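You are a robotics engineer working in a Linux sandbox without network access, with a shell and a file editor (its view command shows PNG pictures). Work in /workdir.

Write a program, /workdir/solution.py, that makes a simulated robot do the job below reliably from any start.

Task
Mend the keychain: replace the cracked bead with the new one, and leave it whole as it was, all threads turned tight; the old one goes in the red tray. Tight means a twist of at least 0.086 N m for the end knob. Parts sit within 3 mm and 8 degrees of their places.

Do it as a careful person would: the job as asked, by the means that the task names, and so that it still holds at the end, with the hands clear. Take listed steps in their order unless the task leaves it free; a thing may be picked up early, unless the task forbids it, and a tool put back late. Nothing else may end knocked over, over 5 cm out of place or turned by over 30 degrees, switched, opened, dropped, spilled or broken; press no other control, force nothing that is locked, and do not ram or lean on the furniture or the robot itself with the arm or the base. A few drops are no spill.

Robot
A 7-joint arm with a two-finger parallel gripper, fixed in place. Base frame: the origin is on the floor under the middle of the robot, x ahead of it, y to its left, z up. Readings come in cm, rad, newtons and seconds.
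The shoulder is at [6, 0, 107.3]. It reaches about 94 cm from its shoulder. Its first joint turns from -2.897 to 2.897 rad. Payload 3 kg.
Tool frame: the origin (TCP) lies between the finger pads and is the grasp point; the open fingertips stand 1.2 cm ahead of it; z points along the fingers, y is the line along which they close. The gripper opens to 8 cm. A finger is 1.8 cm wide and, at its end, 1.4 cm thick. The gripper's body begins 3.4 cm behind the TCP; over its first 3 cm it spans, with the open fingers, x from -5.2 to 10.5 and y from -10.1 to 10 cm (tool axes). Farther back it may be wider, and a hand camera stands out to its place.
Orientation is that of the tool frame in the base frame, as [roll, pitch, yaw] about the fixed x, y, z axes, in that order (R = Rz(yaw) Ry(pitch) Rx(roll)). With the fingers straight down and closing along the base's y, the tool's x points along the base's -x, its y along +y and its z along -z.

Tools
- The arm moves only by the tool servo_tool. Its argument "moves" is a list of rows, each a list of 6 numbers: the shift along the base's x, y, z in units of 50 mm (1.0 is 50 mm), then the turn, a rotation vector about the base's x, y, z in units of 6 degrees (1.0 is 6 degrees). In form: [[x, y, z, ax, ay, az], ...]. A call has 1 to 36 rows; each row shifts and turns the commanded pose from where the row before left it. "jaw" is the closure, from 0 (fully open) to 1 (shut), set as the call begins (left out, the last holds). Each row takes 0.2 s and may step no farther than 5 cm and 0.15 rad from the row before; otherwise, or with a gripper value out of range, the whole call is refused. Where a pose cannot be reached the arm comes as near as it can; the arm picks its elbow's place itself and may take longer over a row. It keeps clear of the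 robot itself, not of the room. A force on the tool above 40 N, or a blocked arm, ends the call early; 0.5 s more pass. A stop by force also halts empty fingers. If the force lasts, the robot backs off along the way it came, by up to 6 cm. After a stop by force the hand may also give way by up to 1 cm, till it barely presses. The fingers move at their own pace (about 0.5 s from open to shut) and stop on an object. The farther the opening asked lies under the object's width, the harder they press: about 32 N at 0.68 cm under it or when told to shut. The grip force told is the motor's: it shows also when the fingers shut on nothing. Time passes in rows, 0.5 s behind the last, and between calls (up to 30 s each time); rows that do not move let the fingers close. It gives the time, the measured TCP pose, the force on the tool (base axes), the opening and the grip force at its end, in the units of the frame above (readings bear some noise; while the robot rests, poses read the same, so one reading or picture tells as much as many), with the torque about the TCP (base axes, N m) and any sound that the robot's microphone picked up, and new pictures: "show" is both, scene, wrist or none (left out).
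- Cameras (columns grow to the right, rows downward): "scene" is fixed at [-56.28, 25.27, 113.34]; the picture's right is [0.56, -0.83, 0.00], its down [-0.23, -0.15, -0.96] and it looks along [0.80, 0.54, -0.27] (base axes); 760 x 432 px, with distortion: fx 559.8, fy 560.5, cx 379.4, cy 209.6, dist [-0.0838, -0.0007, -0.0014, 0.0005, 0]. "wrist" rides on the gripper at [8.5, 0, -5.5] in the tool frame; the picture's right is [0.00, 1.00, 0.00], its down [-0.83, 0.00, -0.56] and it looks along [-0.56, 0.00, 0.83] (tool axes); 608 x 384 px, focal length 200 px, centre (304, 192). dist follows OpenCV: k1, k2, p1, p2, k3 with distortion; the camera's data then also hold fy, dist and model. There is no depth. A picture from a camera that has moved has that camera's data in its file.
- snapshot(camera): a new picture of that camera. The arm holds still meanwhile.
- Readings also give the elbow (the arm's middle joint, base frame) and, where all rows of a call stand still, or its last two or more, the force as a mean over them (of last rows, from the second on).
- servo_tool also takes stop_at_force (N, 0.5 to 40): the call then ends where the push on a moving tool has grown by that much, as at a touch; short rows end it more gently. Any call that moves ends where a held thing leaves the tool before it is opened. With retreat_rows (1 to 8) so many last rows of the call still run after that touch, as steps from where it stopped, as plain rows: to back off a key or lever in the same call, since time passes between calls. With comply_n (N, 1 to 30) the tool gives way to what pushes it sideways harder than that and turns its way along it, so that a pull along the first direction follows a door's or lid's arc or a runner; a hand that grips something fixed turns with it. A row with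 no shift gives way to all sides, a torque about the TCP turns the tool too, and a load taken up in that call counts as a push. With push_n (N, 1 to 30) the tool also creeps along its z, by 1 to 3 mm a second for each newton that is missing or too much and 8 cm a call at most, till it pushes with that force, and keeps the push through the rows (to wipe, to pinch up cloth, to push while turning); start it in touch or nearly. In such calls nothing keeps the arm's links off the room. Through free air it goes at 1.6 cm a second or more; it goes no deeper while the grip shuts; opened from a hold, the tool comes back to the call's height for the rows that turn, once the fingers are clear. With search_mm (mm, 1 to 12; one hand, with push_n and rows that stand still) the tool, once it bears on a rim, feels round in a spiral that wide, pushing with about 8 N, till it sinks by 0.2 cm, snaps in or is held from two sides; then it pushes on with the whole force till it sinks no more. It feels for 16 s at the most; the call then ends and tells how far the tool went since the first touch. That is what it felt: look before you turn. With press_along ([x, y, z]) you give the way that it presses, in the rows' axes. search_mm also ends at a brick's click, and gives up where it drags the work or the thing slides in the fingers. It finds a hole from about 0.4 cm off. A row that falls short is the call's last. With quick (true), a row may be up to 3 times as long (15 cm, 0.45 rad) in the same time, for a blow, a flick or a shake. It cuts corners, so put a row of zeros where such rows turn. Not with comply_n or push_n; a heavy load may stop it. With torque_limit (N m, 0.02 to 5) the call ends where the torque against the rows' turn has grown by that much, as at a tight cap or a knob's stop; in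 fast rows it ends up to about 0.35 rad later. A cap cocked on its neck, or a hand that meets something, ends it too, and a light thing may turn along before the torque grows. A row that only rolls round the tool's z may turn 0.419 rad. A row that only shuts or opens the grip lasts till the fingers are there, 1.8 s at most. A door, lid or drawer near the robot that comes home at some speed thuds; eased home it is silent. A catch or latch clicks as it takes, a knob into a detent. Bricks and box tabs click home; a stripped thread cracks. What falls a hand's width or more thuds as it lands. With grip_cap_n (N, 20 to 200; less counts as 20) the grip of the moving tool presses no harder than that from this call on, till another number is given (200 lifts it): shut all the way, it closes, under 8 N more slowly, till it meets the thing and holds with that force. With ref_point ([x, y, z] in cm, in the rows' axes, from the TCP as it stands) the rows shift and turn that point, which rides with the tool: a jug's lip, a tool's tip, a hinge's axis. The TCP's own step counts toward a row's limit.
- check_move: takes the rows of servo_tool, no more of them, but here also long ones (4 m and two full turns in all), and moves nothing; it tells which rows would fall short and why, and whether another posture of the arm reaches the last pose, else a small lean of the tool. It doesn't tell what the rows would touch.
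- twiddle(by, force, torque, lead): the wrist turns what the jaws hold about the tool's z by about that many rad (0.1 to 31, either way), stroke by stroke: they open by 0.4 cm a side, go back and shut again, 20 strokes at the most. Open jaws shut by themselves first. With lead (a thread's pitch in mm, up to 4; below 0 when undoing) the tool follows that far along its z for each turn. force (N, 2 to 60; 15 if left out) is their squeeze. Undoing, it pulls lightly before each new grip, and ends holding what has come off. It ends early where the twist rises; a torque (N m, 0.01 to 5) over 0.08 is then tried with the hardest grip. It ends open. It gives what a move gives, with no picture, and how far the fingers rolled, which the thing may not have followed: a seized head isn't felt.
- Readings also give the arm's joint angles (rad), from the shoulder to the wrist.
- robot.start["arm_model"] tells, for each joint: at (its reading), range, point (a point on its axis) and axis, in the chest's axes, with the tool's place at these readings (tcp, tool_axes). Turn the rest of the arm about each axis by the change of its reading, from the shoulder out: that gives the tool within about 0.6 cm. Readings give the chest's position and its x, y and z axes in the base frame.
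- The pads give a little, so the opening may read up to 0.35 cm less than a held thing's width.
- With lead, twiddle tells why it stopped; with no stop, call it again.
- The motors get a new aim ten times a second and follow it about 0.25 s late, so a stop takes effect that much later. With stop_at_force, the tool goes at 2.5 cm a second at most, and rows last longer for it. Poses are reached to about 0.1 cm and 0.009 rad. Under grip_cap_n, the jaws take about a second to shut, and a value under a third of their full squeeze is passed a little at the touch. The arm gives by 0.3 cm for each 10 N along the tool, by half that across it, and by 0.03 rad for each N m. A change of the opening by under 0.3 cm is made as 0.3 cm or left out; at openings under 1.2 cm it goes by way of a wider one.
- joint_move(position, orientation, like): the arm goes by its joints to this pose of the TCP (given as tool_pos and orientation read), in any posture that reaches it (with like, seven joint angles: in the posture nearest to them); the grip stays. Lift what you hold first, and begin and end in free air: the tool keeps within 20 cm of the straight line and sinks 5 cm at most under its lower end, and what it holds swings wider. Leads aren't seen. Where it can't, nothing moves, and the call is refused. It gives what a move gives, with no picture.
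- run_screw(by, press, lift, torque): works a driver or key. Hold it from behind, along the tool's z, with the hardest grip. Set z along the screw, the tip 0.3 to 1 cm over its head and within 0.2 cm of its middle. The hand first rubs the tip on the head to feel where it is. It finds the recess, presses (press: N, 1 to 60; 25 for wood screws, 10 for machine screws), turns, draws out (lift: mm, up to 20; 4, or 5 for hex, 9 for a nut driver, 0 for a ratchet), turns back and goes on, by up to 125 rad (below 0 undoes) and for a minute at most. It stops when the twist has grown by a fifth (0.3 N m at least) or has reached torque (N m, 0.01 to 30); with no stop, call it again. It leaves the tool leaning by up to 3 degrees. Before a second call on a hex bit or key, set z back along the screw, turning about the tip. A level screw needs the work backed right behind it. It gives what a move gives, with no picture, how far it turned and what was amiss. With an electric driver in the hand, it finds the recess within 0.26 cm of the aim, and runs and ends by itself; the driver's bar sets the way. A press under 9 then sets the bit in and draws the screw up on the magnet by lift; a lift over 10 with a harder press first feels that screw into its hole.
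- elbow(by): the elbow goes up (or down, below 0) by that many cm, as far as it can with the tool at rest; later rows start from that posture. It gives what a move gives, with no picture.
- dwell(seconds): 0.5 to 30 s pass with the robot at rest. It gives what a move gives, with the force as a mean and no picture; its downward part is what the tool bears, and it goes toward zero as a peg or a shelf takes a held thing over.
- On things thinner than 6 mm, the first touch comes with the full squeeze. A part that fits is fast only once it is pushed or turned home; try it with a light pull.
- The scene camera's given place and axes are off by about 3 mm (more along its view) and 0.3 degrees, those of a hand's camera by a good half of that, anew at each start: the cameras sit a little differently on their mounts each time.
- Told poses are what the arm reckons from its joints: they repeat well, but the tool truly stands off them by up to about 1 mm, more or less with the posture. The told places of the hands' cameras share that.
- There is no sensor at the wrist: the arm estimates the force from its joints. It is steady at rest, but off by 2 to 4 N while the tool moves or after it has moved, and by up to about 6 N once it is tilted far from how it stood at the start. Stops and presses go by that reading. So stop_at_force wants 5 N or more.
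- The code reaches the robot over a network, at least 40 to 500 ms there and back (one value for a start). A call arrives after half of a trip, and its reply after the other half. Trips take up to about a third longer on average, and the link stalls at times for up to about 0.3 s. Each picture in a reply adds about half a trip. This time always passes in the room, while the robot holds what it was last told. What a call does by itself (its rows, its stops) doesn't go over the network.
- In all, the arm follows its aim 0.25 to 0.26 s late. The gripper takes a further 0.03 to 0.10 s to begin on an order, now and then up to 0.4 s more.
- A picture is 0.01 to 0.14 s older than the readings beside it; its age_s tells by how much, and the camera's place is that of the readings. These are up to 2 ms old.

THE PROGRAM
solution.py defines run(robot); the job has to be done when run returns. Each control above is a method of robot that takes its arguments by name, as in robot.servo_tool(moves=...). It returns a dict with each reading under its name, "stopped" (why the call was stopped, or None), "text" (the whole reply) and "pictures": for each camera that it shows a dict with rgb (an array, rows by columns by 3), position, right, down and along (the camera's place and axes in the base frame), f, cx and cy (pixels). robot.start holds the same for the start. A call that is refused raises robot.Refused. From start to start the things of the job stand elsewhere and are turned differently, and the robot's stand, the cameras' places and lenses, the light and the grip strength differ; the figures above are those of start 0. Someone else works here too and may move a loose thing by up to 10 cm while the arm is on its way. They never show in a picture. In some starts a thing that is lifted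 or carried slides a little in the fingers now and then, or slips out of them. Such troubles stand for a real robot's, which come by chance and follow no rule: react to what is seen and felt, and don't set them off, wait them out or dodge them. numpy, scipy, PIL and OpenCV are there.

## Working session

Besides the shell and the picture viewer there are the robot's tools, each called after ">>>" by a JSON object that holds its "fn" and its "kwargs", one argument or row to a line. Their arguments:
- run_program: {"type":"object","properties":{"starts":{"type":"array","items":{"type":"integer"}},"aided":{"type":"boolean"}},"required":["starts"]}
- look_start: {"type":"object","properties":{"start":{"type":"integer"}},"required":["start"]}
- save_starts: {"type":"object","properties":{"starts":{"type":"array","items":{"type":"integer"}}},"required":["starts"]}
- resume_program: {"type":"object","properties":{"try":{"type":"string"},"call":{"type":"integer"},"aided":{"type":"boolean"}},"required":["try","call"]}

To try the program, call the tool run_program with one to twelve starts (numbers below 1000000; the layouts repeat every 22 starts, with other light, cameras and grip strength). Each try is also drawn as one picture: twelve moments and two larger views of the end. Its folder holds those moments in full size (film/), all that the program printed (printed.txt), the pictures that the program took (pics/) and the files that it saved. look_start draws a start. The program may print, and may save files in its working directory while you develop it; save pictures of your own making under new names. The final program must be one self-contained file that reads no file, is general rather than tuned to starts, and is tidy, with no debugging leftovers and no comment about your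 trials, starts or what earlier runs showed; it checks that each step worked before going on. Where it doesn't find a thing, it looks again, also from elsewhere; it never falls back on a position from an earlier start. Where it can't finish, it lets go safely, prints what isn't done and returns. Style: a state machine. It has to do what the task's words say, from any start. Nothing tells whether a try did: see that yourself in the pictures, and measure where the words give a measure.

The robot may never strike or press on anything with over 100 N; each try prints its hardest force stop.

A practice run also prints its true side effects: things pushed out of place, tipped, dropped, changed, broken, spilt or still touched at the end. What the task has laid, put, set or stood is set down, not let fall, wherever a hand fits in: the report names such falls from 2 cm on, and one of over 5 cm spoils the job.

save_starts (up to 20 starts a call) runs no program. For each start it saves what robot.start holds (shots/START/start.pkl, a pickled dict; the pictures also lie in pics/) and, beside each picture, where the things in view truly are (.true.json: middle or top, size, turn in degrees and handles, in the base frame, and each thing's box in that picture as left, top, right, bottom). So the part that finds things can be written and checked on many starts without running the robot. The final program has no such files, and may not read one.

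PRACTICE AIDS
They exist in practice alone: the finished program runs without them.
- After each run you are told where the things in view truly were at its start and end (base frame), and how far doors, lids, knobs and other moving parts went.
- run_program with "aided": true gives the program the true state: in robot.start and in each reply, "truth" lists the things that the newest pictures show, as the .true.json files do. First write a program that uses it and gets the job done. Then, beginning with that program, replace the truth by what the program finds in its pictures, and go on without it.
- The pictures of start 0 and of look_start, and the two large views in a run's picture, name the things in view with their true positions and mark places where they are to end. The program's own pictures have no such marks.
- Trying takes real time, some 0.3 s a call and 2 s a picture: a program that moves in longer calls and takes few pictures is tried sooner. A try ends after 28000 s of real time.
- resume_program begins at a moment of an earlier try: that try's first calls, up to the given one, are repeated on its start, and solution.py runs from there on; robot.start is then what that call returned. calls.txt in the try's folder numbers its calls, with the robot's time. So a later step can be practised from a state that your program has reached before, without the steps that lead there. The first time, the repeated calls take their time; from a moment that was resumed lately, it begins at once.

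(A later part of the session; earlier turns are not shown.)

```bash
cd /workdir/my; cat src/b_terrain.py src/c_arm.py
```

```text
# ---------------------------------------------------------------------------------------------
# Poses of the hand, and the room that it needs
# ---------------------------------------------------------------------------------------------

class Pose(NamedTuple):
    """The hand looks down, its camera faces along the heading, and a pitch lifts the camera."""
    position: np.ndarray
    heading: float
    pitch: float = 0.0

    @property
    def rotation(self):
        c, s = np.cos(self.pitch), np.sin(self.pitch)
        ahead = direction(self.heading)
        return np.array([s * UP - c * ahead, (-ahead[1], ahead[0], 0), -c * UP - s * ahead]).T

    def at(self, position):
        return self._replace(position=position)

    def raised(self, by):
        return self.at(self.position + by * UP)

    def toward(self, other, share):
        return Pose(*(a + share * (b - a) for a, b in zip(self, other)))

    def wrist(self):
        """The middle and the axes of the joint that bends the hand against the forearm."""
        along, outward = self.rotation[:, 2], direction(azimuth(self.position))
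        aside = unit(outward - (outward @ along) * along)
        middle = self.position - WRIST_BACK * along - WRIST_ASIDE * aside
        return middle, np.array([along, aside, np.cross(along, aside)])

    def body(self):
        """Points on the hand and the wrist, without the fingers, from the TCP."""
        middle, axes = self.wrist()
        return np.vstack([HAND_BODY @ self.rotation.T, middle - self.position + WRIST_DRUM @ axes])

    def too_far(self):
        return np.linalg.norm(self.wrist()[0] - SHOULDER) > WRIST_REACH

    def reachable(self):
        angle = azimuth(self.position)
        return (TURN_RANGE[0] <= self.heading - angle <= TURN_RANGE[1] and angle < LEFTMOST_LOW
                and not self.too_far())

    def drawn_in(self):
        """This pose, moved toward the robot as far as the arm's reach calls for."""
        pose = self
        while pose.too_far():
            pose = pose.at(pose.position - 0.5 * direction(azimuth(pose.position)))
        return pose


def headings(point, step):
    """The headings that the wrist allows at a point."""
    return azimuth(point) + np.arange(TURN_RANGE[0] + 0.1, TURN_RANGE[1], step)


def slab(xs, ys, z):
    spread = [np.linspace(*span, 2 + int(np.ptp(span) / 1.2)) for span in (xs, ys)]
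    return np.stack(np.meshgrid(*spread, z), -1).reshape(-1, 3)


HAND_BODY = np.vstack([
    slab((-2.2, 2.2), (-10.1, 10.1), -3.4), slab((-3.2, 3.2), (-10.1, 10.1), (-5.5, -10)),
    slab((-5.2, -2.2), (-1.7, 1.7), (-4.4, -8.7)), slab((-2.5, 2.5), (-11, 0), (-12.5, -16)),
    slab((7, 9.5), (-1.6, 1.6), -4.8), slab((3.2, 10.9), (-1.6, 1.6), (-6.5, -9)),
    4.4 * ring(UP, 24) - 10.3 * UP, 5.5 * ring(UP, 30) - 15.8 * UP])
WRIST_DRUM = np.vstack([5.8 * ring(UP, 24) + z * UP for z in np.linspace(-12, 12, 17)])


def fingers(gap):
    one = np.array([(x, gap / 2 + share * thickness, z) for x in (-0.9, 0, 0.9) for share in (0, 0.5, 1)
                    for z, thickness in ((1.2, 1.4), (-0.8, 1.6), (-2.8, 2.6))])
    return np.vstack([one, one * (1, -1, 1)])


# ---------------------------------------------------------------------------------------------
# The table and what stands on it
# ---------------------------------------------------------------------------------------------

CELL, SPAN = 0.5, 50.0
LEVELS = {"table": 0.0, "red": 0.4, "board": 0.6, "wood": 1.2}     # things known by their colour
TRAY_RIM, SMALL_THING, CARD_SLOPE = 1.8, 3.0, 2.0
KEYCHAIN_RADIUS, KEYCHAIN_TOP, CLAMP_RADIUS = 1.3, 14.7, 2.3
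FINGER_ROW = 245                 # the fingers show in a picture from this row down


def patches(mask):
    """The connected patches of a mask, the largest first."""
    labels, count = ndimage.label(mask)
    sizes = np.bincount(labels.ravel(), minlength=count + 1)[1:]
    return (labels == 1 + k for k in np.argsort(-sizes))


def convex(mask):
    """The convex hull of a mask."""
    filled = np.zeros(mask.shape, np.uint8)
    if mask.any():
        cv2.fillConvexPoly(filled, cv2.convexHull(np.argwhere(mask)[:, ::-1].astype(np.int32)), 1)
    return filled > 0


class Terrain:
    """A height map around the keychain. Its first index runs away from the robot."""

    def __init__(self, foot, view):
        self.foot = foot
        ahead = direction(azimuth(foot))
        self.frame = np.array([ahead, np.cross(UP, ahead)])
        steps = np.arange(-SPAN, SPAN + CELL / 2, CELL)
        self.points = foot + np.stack(np.meshgrid(steps, steps, indexing="ij"), -1) @ self.frame
        around = view.read(view.hsv, foot + np.vstack([r * ring(UP, 60) for r in (6, 8, 10, 12)]))
        near = np.abs(around[:, None, 0] - around[:, 0]) < 8
        hue, saturation, _ = np.median(around[near[near.sum(1).argmax()]], axis=0)
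        self.table_colour = (hue - 20, hue + 20, 0.5 * saturation, 2.2 * saturation)
        self.level = np.full(self.points.shape[:2], np.inf)

    def cells(self, points):
        index = np.rint(((points - self.foot) @ self.frame.T + SPAN) / CELL).astype(int)
        return tuple(np.moveaxis(np.clip(index, 0, len(self.level) - 1), -1, 0))

    def update(self, views):
        """A cell is as low as the lowest known thing seen on it, if the air over it is seen clear."""
        level, clear = np.full_like(self.level, np.inf), False
        for view, (colour, height) in product(views, LEVELS.items()):
            mask = view.select(*COLOURS.get(colour, self.table_colour))
            mask[FINGER_ROW:] = 0
            seen = view.read(mask, self.points + height * UP) > 0.6
            seen = ndimage.binary_opening(seen, np.ones((3, 3)))
            level[seen] = np.minimum(level[seen], height)
            clear |= view.read(mask, self.points + max(height, 1.0) * UP) > 0.6
        self.level = np.where(np.isfinite(level) & clear, level, self.level)
        self.derive()

    def occupy(self, point, radius):
        self.level[level_distance(self.points, point) < radius + 0.2] = np.inf
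        self.derive()

    def shows_bare(self, view, point, radius):
        disc = self.points[level_distance(self.points, point) < radius]
        return view.read(view.select(*self.table_colour), disc).mean() > 0.85

    def derive(self):
        level = self.level.copy()
        for patch in islice(patches(level == LEVELS["board"]), 3):
            if patch.sum() * CELL ** 2 > 450:          # a wall of the board's colour
                level[patch] = np.inf
        low = next(patches(ndimage.binary_closing(np.isfinite(level), np.ones((3, 3)))), False)
        seams = ndimage.grey_dilation(np.where(np.isfinite(level), level, 0), 3)
        height = np.where(low, np.where(np.isfinite(level), level, seams), SMALL_THING)
        tray = convex(next(patches(level == LEVELS["red"]), np.zeros(level.shape, bool)))
        self.tray_area = ndimage.binary_erosion(tray)
        height[tray & ~ndimage.binary_erosion(tray, iterations=3) & low] = TRAY_RIM
        self.low, self.bare = low, height == 0
        # Large unknown things are taken to rise like the leaning card, from their near edge on.
        in_front = np.cumsum(low, axis=0) == 0
        large = ndimage.binary_opening(~low, np.ones((8, 8)), border_value=1) & ~in_front
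        ramp = np.zeros_like(height)
        for row in range(1, len(ramp)):
            ramp[row] = (ramp[row - 1] + CARD_SLOPE * CELL) * large[row]
        height = np.where(in_front, 0, np.maximum(height, np.minimum(ramp, 27)))
        self.fine = self.foot[2] + height
        self.padded = cv2.dilate(self.fine, cv2.getStructuringElement(cv2.MORPH_ELLIPSE, (5, 5)))
        self.coarse = cv2.dilate(self.padded, np.ones((3, 3)))
        self.coarse[level_distance(self.points, self.foot) < KEYCHAIN_RADIUS + 1.7] = self.foot[2] + KEYCHAIN_TOP
        self.elbow_room = CELL * ndimage.distance_transform_edt(self.bare)
        self.edge_room = CELL * ndimage.distance_transform_edt(~in_front)

    def depths(self, pose, offsets, heights):
        """How deep points at these offsets from the TCP lie under the heights."""
        points = pose.position + offsets
        return heights[self.cells(points)] - points[:, 2]

    def room(self, pose, gap=4.0, tight=False):
        """How far the hand stays from the open keychain; below 0 if its body meets anything."""
        body = pose.body()
        if self.depths(pose, body, self.fine if tight else self.padded).max() > -0.2:
            return -1.0
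        hand = pose.position + np.vstack([body, fingers(gap) @ pose.rotation.T])
        low = hand[hand[:, 2] < self.foot[2] + ROD_TOP + 0.5]
        return level_distance(low, self.foot).min(initial=99) - KEYCHAIN_RADIUS

    def finger_depths(self, pose, gap):
        return self.depths(pose, fingers(gap) @ pose.rotation.T, self.fine)

    def straddles_tray(self, pose, gap):
        """Whether the fingers would close on the tray's wall."""
        tips = pose.position + np.outer((-1, 0, 1), (gap / 2 + 0.5) * pose.rotation[:, 1])
        return len(set(self.in_tray(tips))) > 1

    def safe_height(self, pose, gap):
        """The height from which on the hand, and what it may hold, can move about."""
        nose = np.vstack([fingers(gap), slab((-1, 1), (-gap / 2, gap / 2), 1.7)])
        hand = np.vstack([pose.body(), nose @ pose.rotation.T])
        return pose.position[2] + self.depths(pose, hand, self.coarse).max() + 1.0

    def route(self, start, goal, gap):
        """Poses from start to goal that stay low, and rise over whatever is in the way."""
        count = 1 + int(max(level_distance(start.position, goal.position) / 2,
                            (abs(goal.heading - start.heading) + abs(goal.pitch - start.pitch)) / 0.13))
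        poses = [start.toward(goal, k / count) for k in range(count + 1)]
        heights = np.array([self.safe_height(pose, gap) for pose in poses])
        heights = np.maximum(heights, min(start.position[2], goal.position[2]))
        heights = ndimage.maximum_filter1d(heights, 3)
        heights[[0, -1]] = np.maximum(heights[[0, -1]], (start.position[2], goal.position[2]))
        apart = np.abs(np.subtract.outer(range(count + 1), range(count + 1)))
        heights = (heights - 4.0 * apart).max(1)
        return [pose.at(at_height(pose.position, z)) for pose, z in zip(poses, heights)] + [goal]

    def in_sight(self, eye, point):
        line = point + np.linspace(2.5, np.linalg.norm(eye - point), 30)[:, None] * unit(eye - point)
        heights = np.where(level_distance(line, self.foot) < CLAMP_RADIUS,
                           self.foot[2] + KEYCHAIN_TOP, self.fine[self.cells(line)])
        return np.all(line[:, 2] >= heights)

    def lies_free(self, point):
        """Whether mostly table or other low things surround a point."""
        return self.low[self.cells(point + 2.5 * ring(UP, 16))].mean() > 0.4

    def way_out(self, point):
        """The direction in which a part at a point has the lowest ground, short of the tray's wall."""
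        def obstruction(way):
            swath = point + 3 * way + np.vstack([radius * ring(UP, 24) for radius in (1.2, 2.2, 3.2)])
            return self.fine[self.cells(swath)].mean() + 3 * np.mean(self.in_tray(swath) != self.in_tray(point))
        return min(ring(UP, 24), key=obstruction)

    def in_tray(self, points):
        return self.tray_area[self.cells(points)]

    def tray(self):
        """The middle of the red tray's floor, or None."""
        if self.tray_area.sum() * CELL ** 2 < 35:
            return None
        return self.points[self.tray_area].mean(0) + LEVELS["red"] * UP


# ---------------------------------------------------------------------------------------------
# The arm
# ---------------------------------------------------------------------------------------------

FAST, CARRY, GENTLE, CREEP = 2.5, 1.5, 1.0, 0.15 # cm a row
GRIP_FORCE, TOUCH_FORCE = 24, 6                  # N
LOOKOUT_RADIUS, LOOKOUT_HEIGHT, FRONT = 48.0, 112.0, 1.2


def around_shoulder(angle, radius, z):
    return Pose(at_height(SHOULDER + radius * direction(angle), z), angle)


def row(shift, turn):
    return [*(shift / 5).tolist(), *(np.degrees(turn) / 6).tolist()]


class Arm:
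    """Moves in terms of poses, and keeps track of the pose that the robot was last told."""

    def __init__(self, robot):
        self.robot = robot
        self.gains, self.mount = np.ones(3), CAMERA_MOUNT
        self.note(robot.start)

    def note(self, reply):
        self.reply, self.gap = reply, reply["finger_gap"]
        self.position = np.array(reply["tool_pos"], float)
        self.rotation = Rotation.from_euler("xyz", reply["orientation"]).as_matrix()
        self.aim = self.position, self.rotation

    @property
    def pose(self):
        heading = np.arctan2(-self.rotation[0, 1], self.rotation[1, 1])
        wound = azimuth(self.position) - self.reply["joint angles"][6]
        heading += 2 * np.pi * round((wound - heading) / (2 * np.pi))
        return Pose(self.position, heading, np.arctan2(self.rotation[2, 0], -self.rotation[2, 2]))

    def servo(self, rows, **options):
        """Run rows. True if a touch that was asked for ended them; any other stop is trouble."""
        self.note(self.robot.servo_tool(moves=rows, **options))
        stop = self.reply["stopped"]
        if stop and not ("stop_at_force" in options and "force" in stop):
            raise Trouble(stop)
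        return bool(stop)

    def follow(self, poses, step=FAST, **options):
        """Go through poses; True if a touch ended the move."""
        (position, rotation), rows = self.aim, []
        for pose in poses:
            shift = pose.position - position
            turn = Rotation.from_matrix(pose.rotation @ rotation.T).as_rotvec()
            count = 1 + int(max(np.linalg.norm(shift) / step, np.linalg.norm(turn) / 0.14))
            rows += [row(shift / count, turn / count)] * count
            position, rotation = pose.position, pose.rotation
        for first in range(0, len(rows), 36):
            if self.servo(rows[first:first + 36], **options):
                return True
        if np.linalg.norm(self.position - position) > 0.8:
            raise Trouble("the arm fell short of its aim")
        # The readings are trusted a little, so that the aim cannot drift away from the robot's own.
        drift = Rotation.from_matrix(self.rotation @ rotation.T).as_rotvec()
        self.aim = (position + 0.25 * (self.position - position),
                    Rotation.from_rotvec(0.25 * drift).as_matrix() @ rotation)
        return False

    def move(self, goal, step=FAST, **options):
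        start = self.pose
        count = 1 + int(abs(goal.heading - start.heading) / 1.5)
        return self.follow([start.toward(goal, k / count) for k in range(1, count + 1)], step, **options)

    def feel(self, goal, step=CREEP):
        """Move down slowly until the hand touches something; True if it did."""
        return (self.move(goal, step, stop_at_force=TOUCH_FORCE)
                or self.position[2] > goal.position[2] + 0.18)

    def roll(self, angle):
        """Turn about the tool's own axis; above 0 is the way that tightens."""
        count = 1 + int(abs(angle) / 0.38)
        self.servo([row(np.zeros(3), self.rotation[:, 2] * angle / count)] * count)

    def stand(self, **options):
        aim = self.aim
        self.servo([[0] * 6], **options)
        self.aim = aim

    def open(self, gap):
        gripped = self.reply["grip_force"] > 5
        self.stand(jaw=1 - gap / 8)
        if gripped:              # on letting go, the robot aims at where it stands
            self.aim = self.position, self.rotation

    def grip(self, force=GRIP_FORCE):
        self.stand(jaw=1, grip_cap_n=force)

    def picture(self):
        self.stand(show="wrist")
        return self.reply["pictures"]["wrist"]

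    def look(self):
        return View(self.picture(), self.position, self.rotation, self.mount, self.gains)

    def calibrate(self, views):
        """Take the camera's place on the hand from views with fully open fingers."""
        mounts = [mount for mount in map(camera_mount, views) if mount is not None]
        if mounts:
            self.mount = np.median(mounts, axis=0)
        for view in views:
            view.eye = view.tool + view.rotation @ self.mount

    def balance_white(self):
        grey = body_grey(self.picture()["rgb"])
        self.gains = grey.mean() / grey

    def lift_elbow(self):
        """The elbow drifts to one side as the hand turns about; bring it back up."""
        if abs(self.reply["joint angles"][2]) > 0.5:
            self.note(self.robot.elbow(by=20))

    def come_to_front(self):
        """Bring the hand high up in front, by way of the side if the arm is hooked round the mast."""
        self.move(self.pose.at(at_height(self.position, max(self.position[2], LOOKOUT_HEIGHT - 4))))
        front = around_shoulder(FRONT, LOOKOUT_RADIUS, LOOKOUT_HEIGHT)
        straight = row(front.position - self.position, (front.heading - self.pose.heading) * UP)
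        if "would fall short" in self.robot.check_move(moves=[straight]):
            start, side = azimuth(self.position), 3.1
            self.move(self.pose.at(around_shoulder(start, 56, 110).position))
            way = [(angle, 53, 110) for angle in np.linspace(start, side, 5)[1:]] + [(side, 30, 121)]
            way += [(angle, 10, 121) for angle in np.linspace(side, FRONT, 4)] + [(FRONT, 30, 121)]
            for place in way:
                self.move(around_shoulder(*place))
        self.move(front)
        if abs(self.reply["joint angles"][2]) > 0.15:          # the elbow hangs to one side
            angles = Rotation.from_matrix(front.rotation).as_euler("xyz")
            self.note(self.robot.joint_move(position=front.position.tolist(), orientation=angles.tolist(),
                                            like=[FRONT, -0.1, 0, 2, 0, 1, 0]))
```

```bash
cd /workdir/my; sed -n 1,370p src/d_job.py
```

```text
# ---------------------------------------------------------------------------------------------
# Finding and handling the parts
# ---------------------------------------------------------------------------------------------

HOVER, OVERVIEW = 17.4, 32.0     # heights of the TCP over the table for a look at the bar, and at all
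LYING = (1.0, 1.6, 2.2)          # heights of a loose part's middle over the table
SIDE_STEP = 9.0                  # a carried part is raised and lowered this far beside the bar
BAR_PIVOT = 2.0                  # height of the point in the holder about which the bar can lean
GRIP_DEPTH = 0.4                 # a part's middle sits this far ahead of the TCP
FINGER_REACH = 1.2               # the fingertips stand this far ahead of the TCP
FINGER_ROOM = 1.4                # the fingers open this much wider than a part
SOUND, DAMAGED = 0.02, 0.045     # a bead with a share of marks beyond these is surely the one or the other


class Hold(NamedTuple):
    """A part in the fingers, with its middle and its axis in the tool frame."""
    part: Part
    centre: np.ndarray
    axis: np.ndarray
    sure: bool                   # gripped squarely, so that it cannot have turned as the fingers shut


def standing_pitch(part, axis):
    """The pitch at which a part stands upright that has this axis in the tool frame."""
    pitch = np.arctan2(axis[0], -axis[2])
    return (pitch + np.pi / 2) % np.pi - np.pi / 2 if part.reversible else pitch


class Workshop:
    """What the robot knows of the table, and the skills that the steps of the job are made of."""

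    def __init__(self, robot):
        self.arm = Arm(robot)
        self.knob = Part("end knob", "gold", KNOB, 13.8)
        self.pink = Part("pink bead", "pink", SMALL_BEAD, 12.05)
        self.cracked = Part("cracked bead", "teal", LARGE_BEAD, 10.1)
        self.new = Part("new bead", "teal", LARGE_BEAD, 10.1)
        self.purple = Part("purple bead", "purple", SMALL_BEAD, 5.55)
        self.rod = Part("bar's end", "rod", ROD_END, ROD_TOP)
        self.foot = self.terrain = self.hold = None
        self.bar_axis = UP
        self.overview = []
        self.failed_grasps = []
        self.scrapped = False

    # Getting about

    def over_bar(self, height, turn=0.0, pitch=0.0):
        return Pose(self.foot + height * UP, azimuth(self.foot) + turn, pitch)

    def beside_bar(self, point):
        """The pose on the table beside the bar, on a point's side of it, in which the hand faces it.

        Parts are carried to and from the bar by way of it, and low elsewhere: one that falls
        on an edge of the holder then rolls along the table, and not off its front.
        """
        left = point is not None and azimuth(point) > azimuth(self.foot)
        heading = azimuth(self.foot) + (-1 if left else 1) * np.pi / 2
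        return Pose(self.foot - SIDE_STEP * direction(heading), heading)

    def near_bar(self, part):
        return (part.centre is not None and level_distance(part.centre, self.foot) < 3
                and part.centre[2] > self.foot[2] + 5)

    def travel(self, goal):
        if not self.hold:
            self.arm.lift_elbow()
        route = self.terrain.route(self.arm.pose, goal, self.arm.gap)
        self.arm.follow(route, CARRY if self.hold else FAST)

    def above(self, pose):
        """The lowest pose straight over this one from which the hand can move about."""
        height = self.terrain.safe_height(pose, max(self.arm.gap, 4))
        return pose.at(at_height(pose.position, max(height, pose.position[2])))

    def rise(self):
        self.arm.move(self.above(self.arm.pose), GENTLE)

    # Looking

    def views_from_above(self, offsets):
        """Views from high over the table, at these offsets (ahead, to the left) from the bar."""
        arm, views, heading = self.arm, [], azimuth(self.foot)
        high = self.foot + OVERVIEW * UP
        arm.lift_elbow()
        arm.move(arm.pose.at(at_height(arm.position, high[2])).drawn_in())
        for forward, left in offsets:
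            place = high + forward * direction(heading) + left * direction(heading + np.pi / 2)
            angle, radius = min(azimuth(place), LEFTMOST_HIGH), level_distance(place, SHOULDER)
            arm.move(around_shoulder(angle, radius, high[2])._replace(heading=heading).drawn_in())
            views.append(arm.look())
        return views

    def survey(self, wide=False):
        """Look the table over and map it afresh."""
        offsets = [(-16, 0), (-3, -16), (-3, 16), (-3, 0)]
        if wide:
            offsets = [(-16, -32), (0, -30), (-16, 32), (0, 30)] + offsets
        self.overview = self.views_from_above(offsets)
        self.map_table()

    def map_table(self):
        self.terrain = Terrain(self.foot, self.overview[-1])
        self.terrain.update(self.overview)

    def look_at_bar(self, height=HOVER):
        views = []
        turns = (1.2, 0, -1.2) if self.arm.pose.heading > azimuth(self.foot) else (-1.2, 0, 1.2)
        for turn in turns:
            if level_distance(self.arm.position, self.foot) > 3:
                self.travel(self.over_bar(height + 1, turn))
            self.arm.move(self.over_bar(height, turn))
            views.append(self.arm.look())
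        return views

    def seen_on_bar(self, views, part, slack=0.6):
        """Whether the part is on the bar, which may lean; if so, its pose is noted."""
        pivot, seat = self.foot + BAR_PIVOT * UP, self.foot + part.seat * UP
        in_line = pivot + (part.seat - BAR_PIVOT) * self.bar_axis
        found = fit_part(views, part, likeliest(views, part, grid(seat, (2.5, 2.5, slack), 0.25)), reach=10)
        seen = max((fit_part(views, part, centre, unit(centre - pivot)) for centre in (in_line, found.centre)),
                   key=lambda sighting: sighting.score)
        if seen.score < 0.33 or abs(seen.centre[2] - seat[2]) > slack + 0.3:
            return False
        part.centre, part.axis = seen.centre, seen.axis
        self.bar_axis = unit(seen.centre - pivot)
        return True

    def candidates(self, views, part):
        """Places on the table where two or more views show the part's colour, size and shape."""
        if len(views) < 2:
            return []
        places = np.vstack([self.terrain.points + height * UP for height in LYING])
        places = places[sum(view.read(view.mask(part.telling_colour), places) for view in views) > 1.5]
        if not len(places):
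            return []
        scores, found = np.sort([roundness(view, part, places) for view in views], axis=0), []
        for k in np.argsort(-scores.mean(0)):
            if (scores[-2, k] > 0.58 and all(level_distance(places[k], other) > 3 for other in found)
                    and level_distance(places[k], self.foot) > CLAMP_RADIUS
                    and self.terrain.lies_free(places[k])):
                found.append(places[k])
        return found

    def viewpoints(self, point):
        """Up to four poses that show a point from near by and from different sides."""
        options = []
        for heading, beyond, pitch in product(headings(point, 0.35), (0, 6.5, -5), (0, -0.3, 0.4)):
            pose = self.above(Pose(point + beyond * direction(heading) + 3.3 * UP, heading, pitch))
            eye = pose.position + pose.rotation @ self.arm.mount
            sight = unit(point - eye)
            if (pose.reachable() and (sight @ pose.rotation)[2] > 0.6 and (sight @ pose.rotation)[0] < 0
                    and self.terrain.in_sight(eye, point)):
                options.append((pose, sight, np.linalg.norm(point - eye) + 8 * abs(pitch)))
        chosen = []
        for _ in range(min(4, len(options))):
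            def worth(option):
                apart = min((np.linalg.norm(option[1] - other[1]) for other in chosen), default=1)
                return min(apart, 0.9) / option[2]
            chosen.append(max(options, key=worth))
        poses = sorted((option[0] for option in chosen), key=lambda pose: pose.heading)
        nearer_end = poses and self.arm.pose.heading > (poses[0].heading + poses[-1].heading) / 2
        return poses[::-1] if nearer_end else poses

    def examine(self, part, place):
        """Whether the part lies at rest at or near a place; if so, its pose is noted."""
        for _ in range(3):
            views = []
            for pose in self.viewpoints(at_height(place, self.foot[2] + 1.4)):
                self.travel(pose)
                views.append(self.arm.look())
            self.terrain.update(views)
            offset, place = min(((level_distance(p, place), p) for p in self.candidates(views, part)),
                                key=lambda pair: pair[0], default=(np.inf, None))
            if offset > 12:
                return False
            if offset > 2:
                continue
            seen = fit_loose_part(views, part, fit_part(views, part, place, reach=10).centre)
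            if seen.score > 0.3 and 0.6 < seen.centre[2] - self.foot[2] < 3.2:
                marks = damaged_share(views, part, seen.centre, seen.axis)
                if (part is self.new and marks > DAMAGED) or (part is self.cracked and marks < SOUND):
                    return False
                part.centre, part.axis = seen.centre, seen.axis
                self.terrain.occupy(part.centre, part.radius)
                return True
        return False

    def failures_at(self, place):
        return [grasp for grasp in self.failed_grasps if level_distance(grasp.position, place) < 1]

    def locate(self, part):
        """Find a part: where it last was, else on the bar, else anywhere on the table."""
        self.arm.open(4.5)
        if part.centre is not None and not self.near_bar(part) and len(self.failures_at(part.centre)) < 3:
            if self.examine(part, part.centre):
                return
        replaced = part is self.cracked and self.near_bar(self.new)
        if not replaced and self.seen_on_bar(self.look_at_bar(), part):
            return
        last = self.foot if part.centre is None else part.centre
        taken = [p.centre for p in (self.new, self.cracked) if p is not part and p.centre is not None]

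        def unlikeliness(place):
            return (level_distance(place, last) + 10 * len(self.failures_at(place))
                    + 100 * any(level_distance(place, other) < 1.5 for other in taken))

        for wide in (False, True):
            self.survey(wide)
            places = sorted(self.candidates(self.overview, part), key=unlikeliness)
            if any(self.examine(part, place) for place in places[:4]):
                return
        raise Trouble(f"the {part.name} is nowhere to be seen")

    # Picking up

    def take(self, part):
        """Close on a part and note how it sits in the fingers."""
        self.arm.grip()
        if not 1.3 * part.radius < self.arm.gap < 2.4 * part.radius:
            raise Trouble(f"the fingers missed the {part.name}")
        centre = (part.centre - self.arm.position) @ self.arm.rotation
        axis = part.axis @ self.arm.rotation
        sure = abs(axis[1]) < 0.1 and abs(centre[1]) < 0.6 and centre[2] < 0.9
        self.hold = Hold(part, centre * (1, 0, 1), axis, sure)

    def take_off_bar(self, part):
        if part is self.knob:
            raise Trouble("the end knob is on the bar, and may be on its thread")
        self.arm.open(2 * part.radius + FINGER_ROOM)
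        grasp = self.beside_bar(self.terrain.tray()).at(part.centre + GRIP_DEPTH * UP)
        self.arm.move(grasp.at(at_height(grasp.position, self.foot[2] + HOVER)))
        if self.arm.feel(grasp, GENTLE):
            raise Trouble(f"the fingers met something over the {part.name}")
        part.axis = UP
        self.take(part)
        self.carry_off_bar()

    def carry_off_bar(self):
        arm, beside = self.arm, self.beside_bar(self.terrain.tray())
        way = [at_height(self.foot, arm.position[2] + 0.3), self.foot + HOVER * UP, beside.position + HOVER * UP]
        arm.follow(map(arm.pose.at, way), CARRY)
        self.travel(self.above(beside))

    def best_grasp(self, part):
        """The grasp (pose, opening) that has room and from which the part can best be stood upright."""
        failures, facing_bar = self.failures_at(part.centre), self.beside_bar(part.centre).heading

        def awkwardness(pose):
            axis = part.axis @ pose.rotation
            standing = standing_pitch(part, axis)
            failed = sum(abs(np.sin(pose.heading - other.heading)) < 0.3 for other in failures)
            return (2 * abs(standing - np.clip(standing, *PITCH_RANGE)) + 4 * abs(axis[1]) + 1.5 * failed
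                    + max(abs(pose.pitch), min(abs(standing), 1))
                    + 0.08 * abs(pose.heading - facing_bar))

        pitches = np.arange(*PITCH_RANGE, 0.08)
        poses = [Pose(part.centre, *angles) for angles in product(headings(part.centre, 0.15), pitches)]
        best_cost, best = np.inf, None
        for least, pose in sorted(zip(map(awkwardness, poses), poses), key=lambda pair: pair[0]):
            # Where it is tight, the hand stands off the middle and a finger sweeps the part along.
            for forward, aside in product((0, -0.3, 0.3), (0, -1.2, 1.2, -2.4, 2.4)):
                cost = least + abs(forward) + (4 + abs(aside) if aside else 0)
                if cost >= best_cost:
                    continue
                gap = min(2 * (part.radius + abs(aside)) + FINGER_ROOM, 8)
                grasp = pose.at(part.centre + pose.rotation @ (forward, aside, -GRIP_DEPTH))
                depths, along = self.terrain.finger_depths(grasp, gap) + 0.05, pose.rotation[:, 2]
                grasp = grasp.at(grasp.position + np.clip(depths.max(), 0, 0.25) * along / along[2])
                clashes = np.clip(depths - 0.25, 0, 2)
                cost += clashes.max() + 20 * clashes.mean()
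                if cost < best_cost and grasp.reachable() and not self.terrain.straddles_tray(grasp, gap):
                    room = self.terrain.room(grasp, gap, tight=True)
                    cost += np.inf if room < 0.2 else max(1.5 - room, 0) + 3 * (self.terrain.room(grasp, gap) < 0)
                    if cost < best_cost:
                        best_cost, best = cost, (grasp, gap)
        return best

    def roll_free(self, part):
        """Roll a part out of a tight place, with the tips of the shut fingers on its top."""
        arm, way = self.arm, self.terrain.way_out(part.centre)
        top = part.centre + part.extent(part.axis[2]) * UP - 0.5 * way
        poses = [Pose(top, *angles) for angles in product(headings(top, 0.15), np.arange(-0.4, 0.6, 0.1))]
        poses.sort(key=lambda pose: 3 * abs(pose.pitch) + abs(direction(pose.heading) @ way))
        for pose in poses:
            start = pose.at(top - FINGER_REACH * pose.rotation[:, 2])
            ends = start, start.at(start.position + 2.5 * way - 0.5 * UP)
            if all(end.reachable() and self.terrain.room(end, 0, tight=True) > 0.2 for end in ends):
                break
        else:
            return False
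        self.failed_grasps.append(start.at(part.centre))
        arm.open(0)
        self.travel(self.above(start))
        if arm.feel(start.raised(-0.6), 0.4):
            arm.servo([row(0.25 * way, np.zeros(3))] * 10, push_n=4, press_along=[0, 0, -1])
        self.rise()
        return True

    def pick_up(self, part):
        if self.near_bar(part):
            return self.take_off_bar(part)
        best = self.best_grasp(part)
        if (best is None or len(self.failures_at(part.centre)) == 2) and self.roll_free(part):
            raise Trouble(f"the {part.name} had to be rolled out of a tight place first")
        if best is None:
            raise Trouble(f"there is no room for the hand at the {part.name}")
        arm, (grasp, gap) = self.arm, best
        arm.open(gap)
        self.travel(self.above(grasp))
        self.failed_grasps.append(grasp.at(part.centre))
        if arm.position[2] > grasp.position[2] + 5 and arm.feel(grasp.raised(4), GENTLE):
            raise Trouble(f"the hand met something over the {part.name}")
        view = arm.look()
        if (self.terrain.in_sight(view.eye, part.centre)
                and fit_part([view], part, part.centre, part.axis, spread=(0.03,) * 3).score < 0.2):
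            raise Trouble(f"the {part.name} has moved")
        if arm.feel(grasp, 0.4):
            if arm.position[2] > grasp.position[2] + 1.1:
                raise Trouble(f"the fingers met something beside the {part.name}")
            arm.move(arm.pose.raised(0.1))
        self.take(part)
        self.rise()
        self.failed_grasps.pop()

    def fetch_upright(self, part, leeway):
        """Get a part well into the fingers, so that it stands upright at a pitch within the leeway."""
        for _ in range(8):
            self.locate(part)
            self.pick_up(part)
            if self.hold.sure and abs(standing_pitch(part, self.hold.axis)) <= leeway:
                return
            self.set_aside()
        raise Trouble(f"the {part.name} does not stay upright")

    # Putting down

    def check_hold(self):
        """See how far the held part has slid down in the fingers."""
        part, centre, axis, _ = self.hold
        view, rotation = self.arm.look(), self.arm.rotation
        centre, axis = self.arm.position + rotation @ centre, rotation @ axis
        seen = max((fit_part([view], part, centre - slid * UP, axis, spread=(0.01, 0.01, 0.5))
                    for slid in (0, 0.4, 0.8)), key=lambda sighting: sighting.score)
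        if self.arm.gap < part.radius:
            raise Trouble(f"the {part.name} has left the fingers")
        if seen.score > 0.25 and seen.centre[2] < centre[2]:
            self.hold = self.hold._replace(centre=(seen.centre - self.arm.position) @ rotation)

    def holding_at(self, centre, heading, pitch):
        """The pose that brings the held part's middle to a point."""
        pose = Pose(centre, heading, pitch)
        return pose.at(centre - pose.rotation @ self.hold.centre)

    def let_go(self):
        part, centre, axis, _ = self.hold
        part.centre = self.arm.position + self.arm.rotation @ centre
        part.axis = self.arm.rotation @ axis
        self.hold = None
        self.arm.open(2 * part.radius + FINGER_ROOM)

    def lower_onto(self, ground, heading, pitch):
        """Lower the held part until it or the fingertips rest on the ground there, and let go."""
        self.travel(self.above(self.holding_at(ground + 3 * UP, heading, pitch)))
        part, _, axis, _ = self.hold
        height = part.extent(-(Pose(ground, heading, pitch).rotation @ axis)[2])
        resting = self.holding_at(ground + height * UP, heading, pitch)
        self.arm.move(resting.raised(1.2), GENTLE)
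```

```bash
cd /workdir/my; sed -n 371,724p src/d_job.py
```

```text
        if not self.arm.feel(resting.raised(-1.2)):
            raise Trouble(f"the {part.name} found no ground")
        self.let_go()
        self.terrain.occupy(part.centre, part.radius)
        self.rise()

    def free_spot(self, pitch):
        """A roomy place on the table near the hand and off the way to the bar, and a heading for it."""
        terrain = self.terrain
        ahead, aside = np.moveaxis(np.abs((terrain.points - self.foot) @ terrain.frame.T), -1, 0)
        wishes = ((6, terrain.elbow_room, 4.5), (1.5, terrain.edge_room, 14), (3, np.hypot(ahead, aside), 12),
                  (3, aside, SIDE_STEP), (4, np.hypot(ahead, aside - SIDE_STEP), 5))
        cost = level_distance(terrain.points, self.arm.position)
        cost += sum(weight * np.maximum(wanted - distance, 0) for weight, distance, wanted in wishes)
        usable = (terrain.elbow_room > 2.5)[::2, ::2]
        for ground in terrain.points[::2, ::2][usable][np.argsort(cost[::2, ::2][usable])[:400]]:
            for heading in sorted(headings(ground, 0.3), key=lambda h: abs(h - self.arm.pose.heading)):
                poses = [Pose(ground + 1.5 * UP, heading + turn, p) for turn in (0, -0.2, 0.2) for p in {pitch, 0}]
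                if all(pose.reachable() and terrain.room(pose) > 2 for pose in poses):
                    return ground, heading
        raise Trouble("there is no free place on the table")

    def set_aside(self):
        """Put the held part on the table, as nearly upright as the hand can turn it."""
        pitch = np.clip(standing_pitch(self.hold.part, self.hold.axis), *PITCH_RANGE)
        for _ in range(4):
            ground, heading = self.free_spot(pitch)
            self.travel(self.above(Pose(ground + 6 * UP, heading)))
            if self.terrain.shows_bare(self.arm.look(), ground, 2.2):
                return self.lower_onto(ground, heading, pitch)
            self.terrain.occupy(ground, 2.2)
        raise Trouble("the free places on the table keep filling up")

    def set_down_here(self):
        self.arm.feel(self.arm.pose.at(at_height(self.arm.position, self.foot[2])), 0.4)
        self.let_go()

    def offers(self, tip, turn=None):
        """Lower the held part on the bar's tip, a little to another side each time; yields how deep."""
        part, beside = self.hold.part, self.beside_bar(self.arm.position)
        heading = beside.heading if turn is None else azimuth(self.foot) + turn
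        pitch = standing_pitch(part, self.hold.axis)
        self.travel(self.above(beside))
        self.travel(Pose(beside.position + HOVER * UP, heading, pitch))
        ahead, entrance = direction(heading), tip + part.half_height * UP
        for forward, left in ((0, 0), (0.15, 0), (-0.15, 0), (0, 0.15), (0, -0.15), (0.3, 0), (-0.3, 0)):
            self.check_hold()
            over = self.holding_at(entrance + forward * ahead + left * np.cross(UP, ahead), heading, pitch)
            self.arm.move(over.raised(0.5), CARRY)
            self.arm.feel(over.raised(-0.75))
            yield over.position[2] - self.arm.position[2]
            self.arm.move(over.raised(0.8), GENTLE)
        raise Trouble(f"the {part.name} does not go on the bar")


# ---------------------------------------------------------------------------------------------
# The job
# ---------------------------------------------------------------------------------------------

STROKE = 4.8                     # a turn of the wrist from one end of its range to the other
THREAD_PITCH = 0.07
TIGHT = 0.125                    # N m
ATTEMPTS = 15


class State(Enum):
    FIND = "find the keychain"
    UNSCREW = "unscrew the end knob"
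    PARK_KNOB = "put the end knob aside"
    PARK_PINK = "put the pink bead aside"
    SCRAP = "put the cracked bead in the red tray"
    THREAD_NEW = "thread the new bead"
    THREAD_PINK = "thread the pink bead"
    SCREW_ON = "start the end knob on its thread"
    TIGHTEN = "tighten the end knob"
    INSPECT = "check the keychain"
    DONE = "done"


class Job(Workshop):
    """One method for each state; it checks its own work and returns the next state."""

    def run(self):
        state, visits = State.FIND, Counter()
        while state is not State.DONE and visits[state] < ATTEMPTS:
            visits[state] += 1
            try:
                state = getattr(self, state.name.lower())()
            except (Trouble, self.arm.robot.Refused) as trouble:
                print(f"Trying to {state.value}: {trouble}")
                self.recover()
        self.withdraw()
        left = list(State)[list(State).index(state):-1]
        print("Not done: " + "; ".join(s.value for s in left) if left else "The keychain is mended.")

    def recover(self):
        """End with empty fingers, clear of everything."""
        if self.terrain is None:
            return
        for put_down in (self.set_aside, self.set_aside, self.set_down_here):
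            try:
                if self.hold and self.arm.gap > self.hold.part.radius:
                    self.rise()
                    put_down()
                elif self.hold:
                    self.let_go()
                self.arm.open(4)
                return self.rise()
            except (Trouble, self.arm.robot.Refused) as trouble:
                print(f"While getting clear: {trouble}")

    def withdraw(self):
        if self.foot is not None:
            with suppress(Trouble, self.arm.robot.Refused):
                self.views_from_above([(-16, 0)])

    def find(self):
        arm, others = self.arm, (self.knob, self.cracked, self.purple)
        self.terrain = None
        arm.open(8)
        arm.come_to_front()
        arm.balance_white()
        views = []
        for turn in (0, -0.4, 0.4, -0.9, 0.9, -1.4):
            arm.move(around_shoulder(FRONT + turn, LOOKOUT_RADIUS, LOOKOUT_HEIGHT))
            views.append(arm.look())
            self.foot = find_keychain(views[-2:], self.pink, others)
            if self.foot is not None and len(views) > 1:
                break
        else:
            raise Trouble("no keychain in sight")
        self.survey()
        arm.calibrate(self.overview + views)
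        for height in (HOVER + 3, HOVER):
            views = self.look_at_bar(height)
            if not self.seen_on_bar(views, self.knob, slack=2.5):
                raise Trouble("the end knob is not to be seen")
            self.foot, self.bar_axis = self.knob.centre - self.knob.seat * UP, UP
        if not all(self.seen_on_bar(views, part) for part in (self.pink, self.cracked)):
            raise Trouble("the keychain does not look as it should")
        self.foot = np.mean([part.centre - part.seat * UP for part in (self.knob, self.pink)], axis=0)
        self.map_table()
        self.new.centre = next(iter(self.candidates(self.overview, self.new)), None)
        return State.UNSCREW

    def pull(self, by=0.45):
        """Lift the gripped knob a little; how far it rose, and how far the two beads under it."""
        teal = self.new if self.near_bar(self.new) else self.cracked

        def heights():
            view = self.arm.look()
            return np.array([max((fit_part([view], part, part.centre + lift * UP, spread=(0.02, 0.02, 0.5))
                                  for lift in (0, by)), key=lambda seen: seen.score).centre[2]
                             for part in (self.knob, self.pink, teal)])
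        before = heights()
        self.arm.move(self.arm.pose.raised(by), GENTLE)
        return heights() - before

    def unscrew(self):
        arm, knob = self.arm, self.knob
        views = self.look_at_bar()
        if not self.seen_on_bar(views, knob):
            return State.PARK_KNOB
        start = self.over_bar(0, TURN_RANGE[0] + 0.1).at(knob.centre + 0.3 * UP)
        arm.move(start.raised(3))
        arm.open(2 * knob.radius + FINGER_ROOM)
        for _ in range(16):
            arm.move(start, GENTLE)
            self.take(knob)
            hold, self.hold = self.hold, None
            arm.roll(-STROKE)
            gripped = arm.pose
            knob_rise, *bead_rises = self.pull()
            if knob_rise > 0.2 and max(bead_rises) < 0.15:
                self.hold = hold
                self.carry_off_bar()
                return State.PARK_KNOB
            arm.move(gripped, GENTLE)
            arm.open(2 * knob.radius + FINGER_ROOM)
            arm.roll(STROKE)
            start = start.raised(THREAD_PITCH * STROKE / (2 * np.pi))
            knob.centre = start.position - 0.3 * UP
        raise Trouble("the knob does not come off")

    def park(self, part):
        for _ in range(7):
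            if self.hold:
                self.set_aside()
                self.travel(self.arm.pose.raised(1.5))
                seen = fit_part([self.arm.look()], part, part.centre, spread=(0.1, 0.1, 0.05))
                if seen.score > 0.7 and part.axis[2] ** 2 > 0.9:
                    return
            self.locate(part)
            if not self.near_bar(part) and part.axis[2] > 0.95:
                return
            self.pick_up(part)
        raise Trouble(f"the {part.name} does not stay put")

    def park_knob(self):
        if not self.hold and self.near_bar(self.knob) and self.seen_on_bar(self.look_at_bar(), self.knob):
            return State.UNSCREW
        self.park(self.knob)
        return State.SCREW_ON if self.near_bar(self.new) else State.PARK_PINK

    def park_pink(self):
        self.park(self.pink)
        return State.SCRAP

    def scrap(self):
        bead = self.cracked
        for wide in (False, True):
            if self.terrain.tray() is None:
                self.survey(wide)
        self.locate(bead)
        if self.terrain.in_tray(bead.centre) and (self.scrapped or len(self.failures_at(bead.centre)) > 2):
            return State.THREAD_NEW
        self.pick_up(bead)
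        for _ in range(4):
            ground = self.terrain.tray()
            if ground is None:
                break
            pose = self.tray_pose(ground)
            self.travel(self.above(Pose(ground + 6.5 * UP, pose.heading)))
            self.terrain.update([self.arm.look()])
            now = self.terrain.tray()
            if now is not None and level_distance(now, ground) < 1.5:
                self.lower_onto(ground, pose.heading, pose.pitch)
                self.scrapped = True
                return State.SCRAP
        raise Trouble("the red tray is not where it was seen")

    def tray_pose(self, ground):
        upright = standing_pitch(self.hold.part, self.hold.axis)
        poses = [self.holding_at(ground + 1.2 * UP, heading, pitch)
                 for heading in headings(ground, 0.2) for pitch in np.arange(-0.4, 0.5, 0.1)]
        poses.sort(key=lambda p: abs(p.pitch - upright) + 0.05 * abs(p.heading - self.arm.pose.heading))
        for pose in poses:
            if pose.reachable() and self.terrain.room(pose.raised(-0.3)) > 1.5:
                return pose
        raise Trouble("there is no room for the hand at the red tray")

    def bar_tip(self, views):
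        """The tip of the bar, which is in line with the topmost bead that is seen on it."""
        pivot, tip = self.foot + BAR_PIVOT * UP, self.foot + ROD_TOP * UP
        span, lowest = 2.5, self.new.seat
        bead = next((bead for bead in (self.pink, self.new) if self.seen_on_bar(views, bead)), None)
        if bead:
            tip = at_height(pivot + (ROD_TOP - BAR_PIVOT) * self.bar_axis, tip[2])
            span, lowest = 0.3, bead.seat + bead.half_height + 0.2
        seen = find_rod(views, self.rod, pivot, grid(tip, (span, span, 0), 0.05), self.foot[2] + lowest)
        if seen.score < 0.3 and not bead:
            raise Trouble("the bar's tip is not to be seen")
        return tip if seen.score < 0.3 else seen.centre

    def thread(self, bead):
        """True once the bead is seen in its place; else it is fetched and put on."""
        self.arm.open(4.5)
        views = self.look_at_bar()
        if self.seen_on_bar(views, bead):
            return True
        tip = self.bar_tip(views)
        self.fetch_upright(bead, leeway=0.33)
        next(depth for depth in self.offers(tip) if depth > 0.55)
        pose = self.arm.pose
        seated = self.holding_at(self.foot + bead.seat * UP, pose.heading, pose.pitch)
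        self.arm.feel(seated.raised(-0.25), 0.3)
        self.let_go()
        self.rise()
        return False

    def thread_new(self):
        return State.THREAD_PINK if self.thread(self.new) else State.THREAD_NEW

    def thread_pink(self):
        return State.SCREW_ON if self.thread(self.pink) else State.THREAD_PINK

    def screw_on(self):
        arm, knob = self.arm, self.knob
        arm.open(4.5)
        views = self.look_at_bar()
        if self.seen_on_bar(views, knob):
            return State.TIGHTEN
        tip = self.bar_tip(views)
        self.fetch_upright(knob, leeway=0.03)
        for _ in self.offers(tip, TURN_RANGE[1] - 0.1):
            hold, self.hold = self.hold, None              # it may now be caught on the thread
            knob.centre = arm.position + arm.rotation @ hold.centre
            arm.move(arm.pose.raised(-0.1), CREEP)
            arm.roll(STROKE)
            started = arm.pose
            knob_rise, *bead_rises = self.pull()
            if knob_rise < 0.2 or max(bead_rises) > 0.15:
                arm.move(started.raised(0.05), GENTLE)
                arm.open(2 * knob.radius + FINGER_ROOM)
                self.rise()
                return State.TIGHTEN
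            self.hold = hold

    def grip_knob(self, turn, force=GRIP_FORCE):
        """Take hold of the knob on the bar, and stand the bar straight with it."""
        arm, knob = self.arm, self.knob
        grasp = self.over_bar(0, turn).at(knob.centre + 0.3 * UP)
        arm.move(grasp.raised(3))
        arm.open(2 * knob.radius + FINGER_ROOM)
        arm.move(grasp, GENTLE)
        arm.grip(force)
        if not 1.3 * knob.radius < arm.gap < 2.4 * knob.radius:
            raise Trouble("the fingers missed the end knob")
        arm.move(grasp.at(at_height(self.foot, grasp.position[2])), CREEP)

    def tighten(self):
        arm, knob = self.arm, self.knob
        arm.open(4.5)
        if not self.seen_on_bar(self.look_at_bar(), knob):
            return State.SCREW_ON
        self.grip_knob(0)
        for _ in range(8):
            arm.note(arm.robot.twiddle(by=12, force=20, lead=10 * THREAD_PITCH, torque=TIGHT))
            stop, rolled = arm.reply["stopped"], abs(arm.reply["fingers rolled"])
            if stop and "torque" not in stop:
                raise Trouble(stop)
            height = max(arm.position[2] - self.foot[2], knob.seat + 0.3)
            arm.move(arm.pose.at(self.foot + height * UP), GENTLE)
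            if stop and rolled < 1:
                break
        else:                    # it has missed the thread, and has to be put on anew
            self.rise()
            return State.UNSCREW
        arm.move(self.over_bar(knob.seat + 0.3, 0.25))
        arm.grip(20)             # a last short twist, which the slipping of the pads keeps gentle
        arm.move(self.over_bar(knob.seat + 0.3, -0.25))
        arm.open(4.5)
        self.rise()
        return State.INSPECT

    def inspect(self):
        views = self.look_at_bar()
        for part in (self.new, self.pink, self.knob):
            if not self.seen_on_bar(views, part):
                raise Trouble(f"the {part.name} is not seen in its place")
        if self.knob.centre[2] - self.foot[2] > self.knob.seat + 0.18:      # jammed on the way
            return State.UNSCREW
        if level_distance(self.knob.centre, self.foot) > 0.4:
            self.grip_knob(0)
            self.arm.open(4.5)
            self.rise()
            return State.INSPECT
        self.survey()
        scrapped = any(map(self.terrain.in_tray, self.candidates(self.overview, self.cracked)))
        return State.DONE if scrapped else State.SCRAP


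def run(robot):
    Job(robot).run()
```

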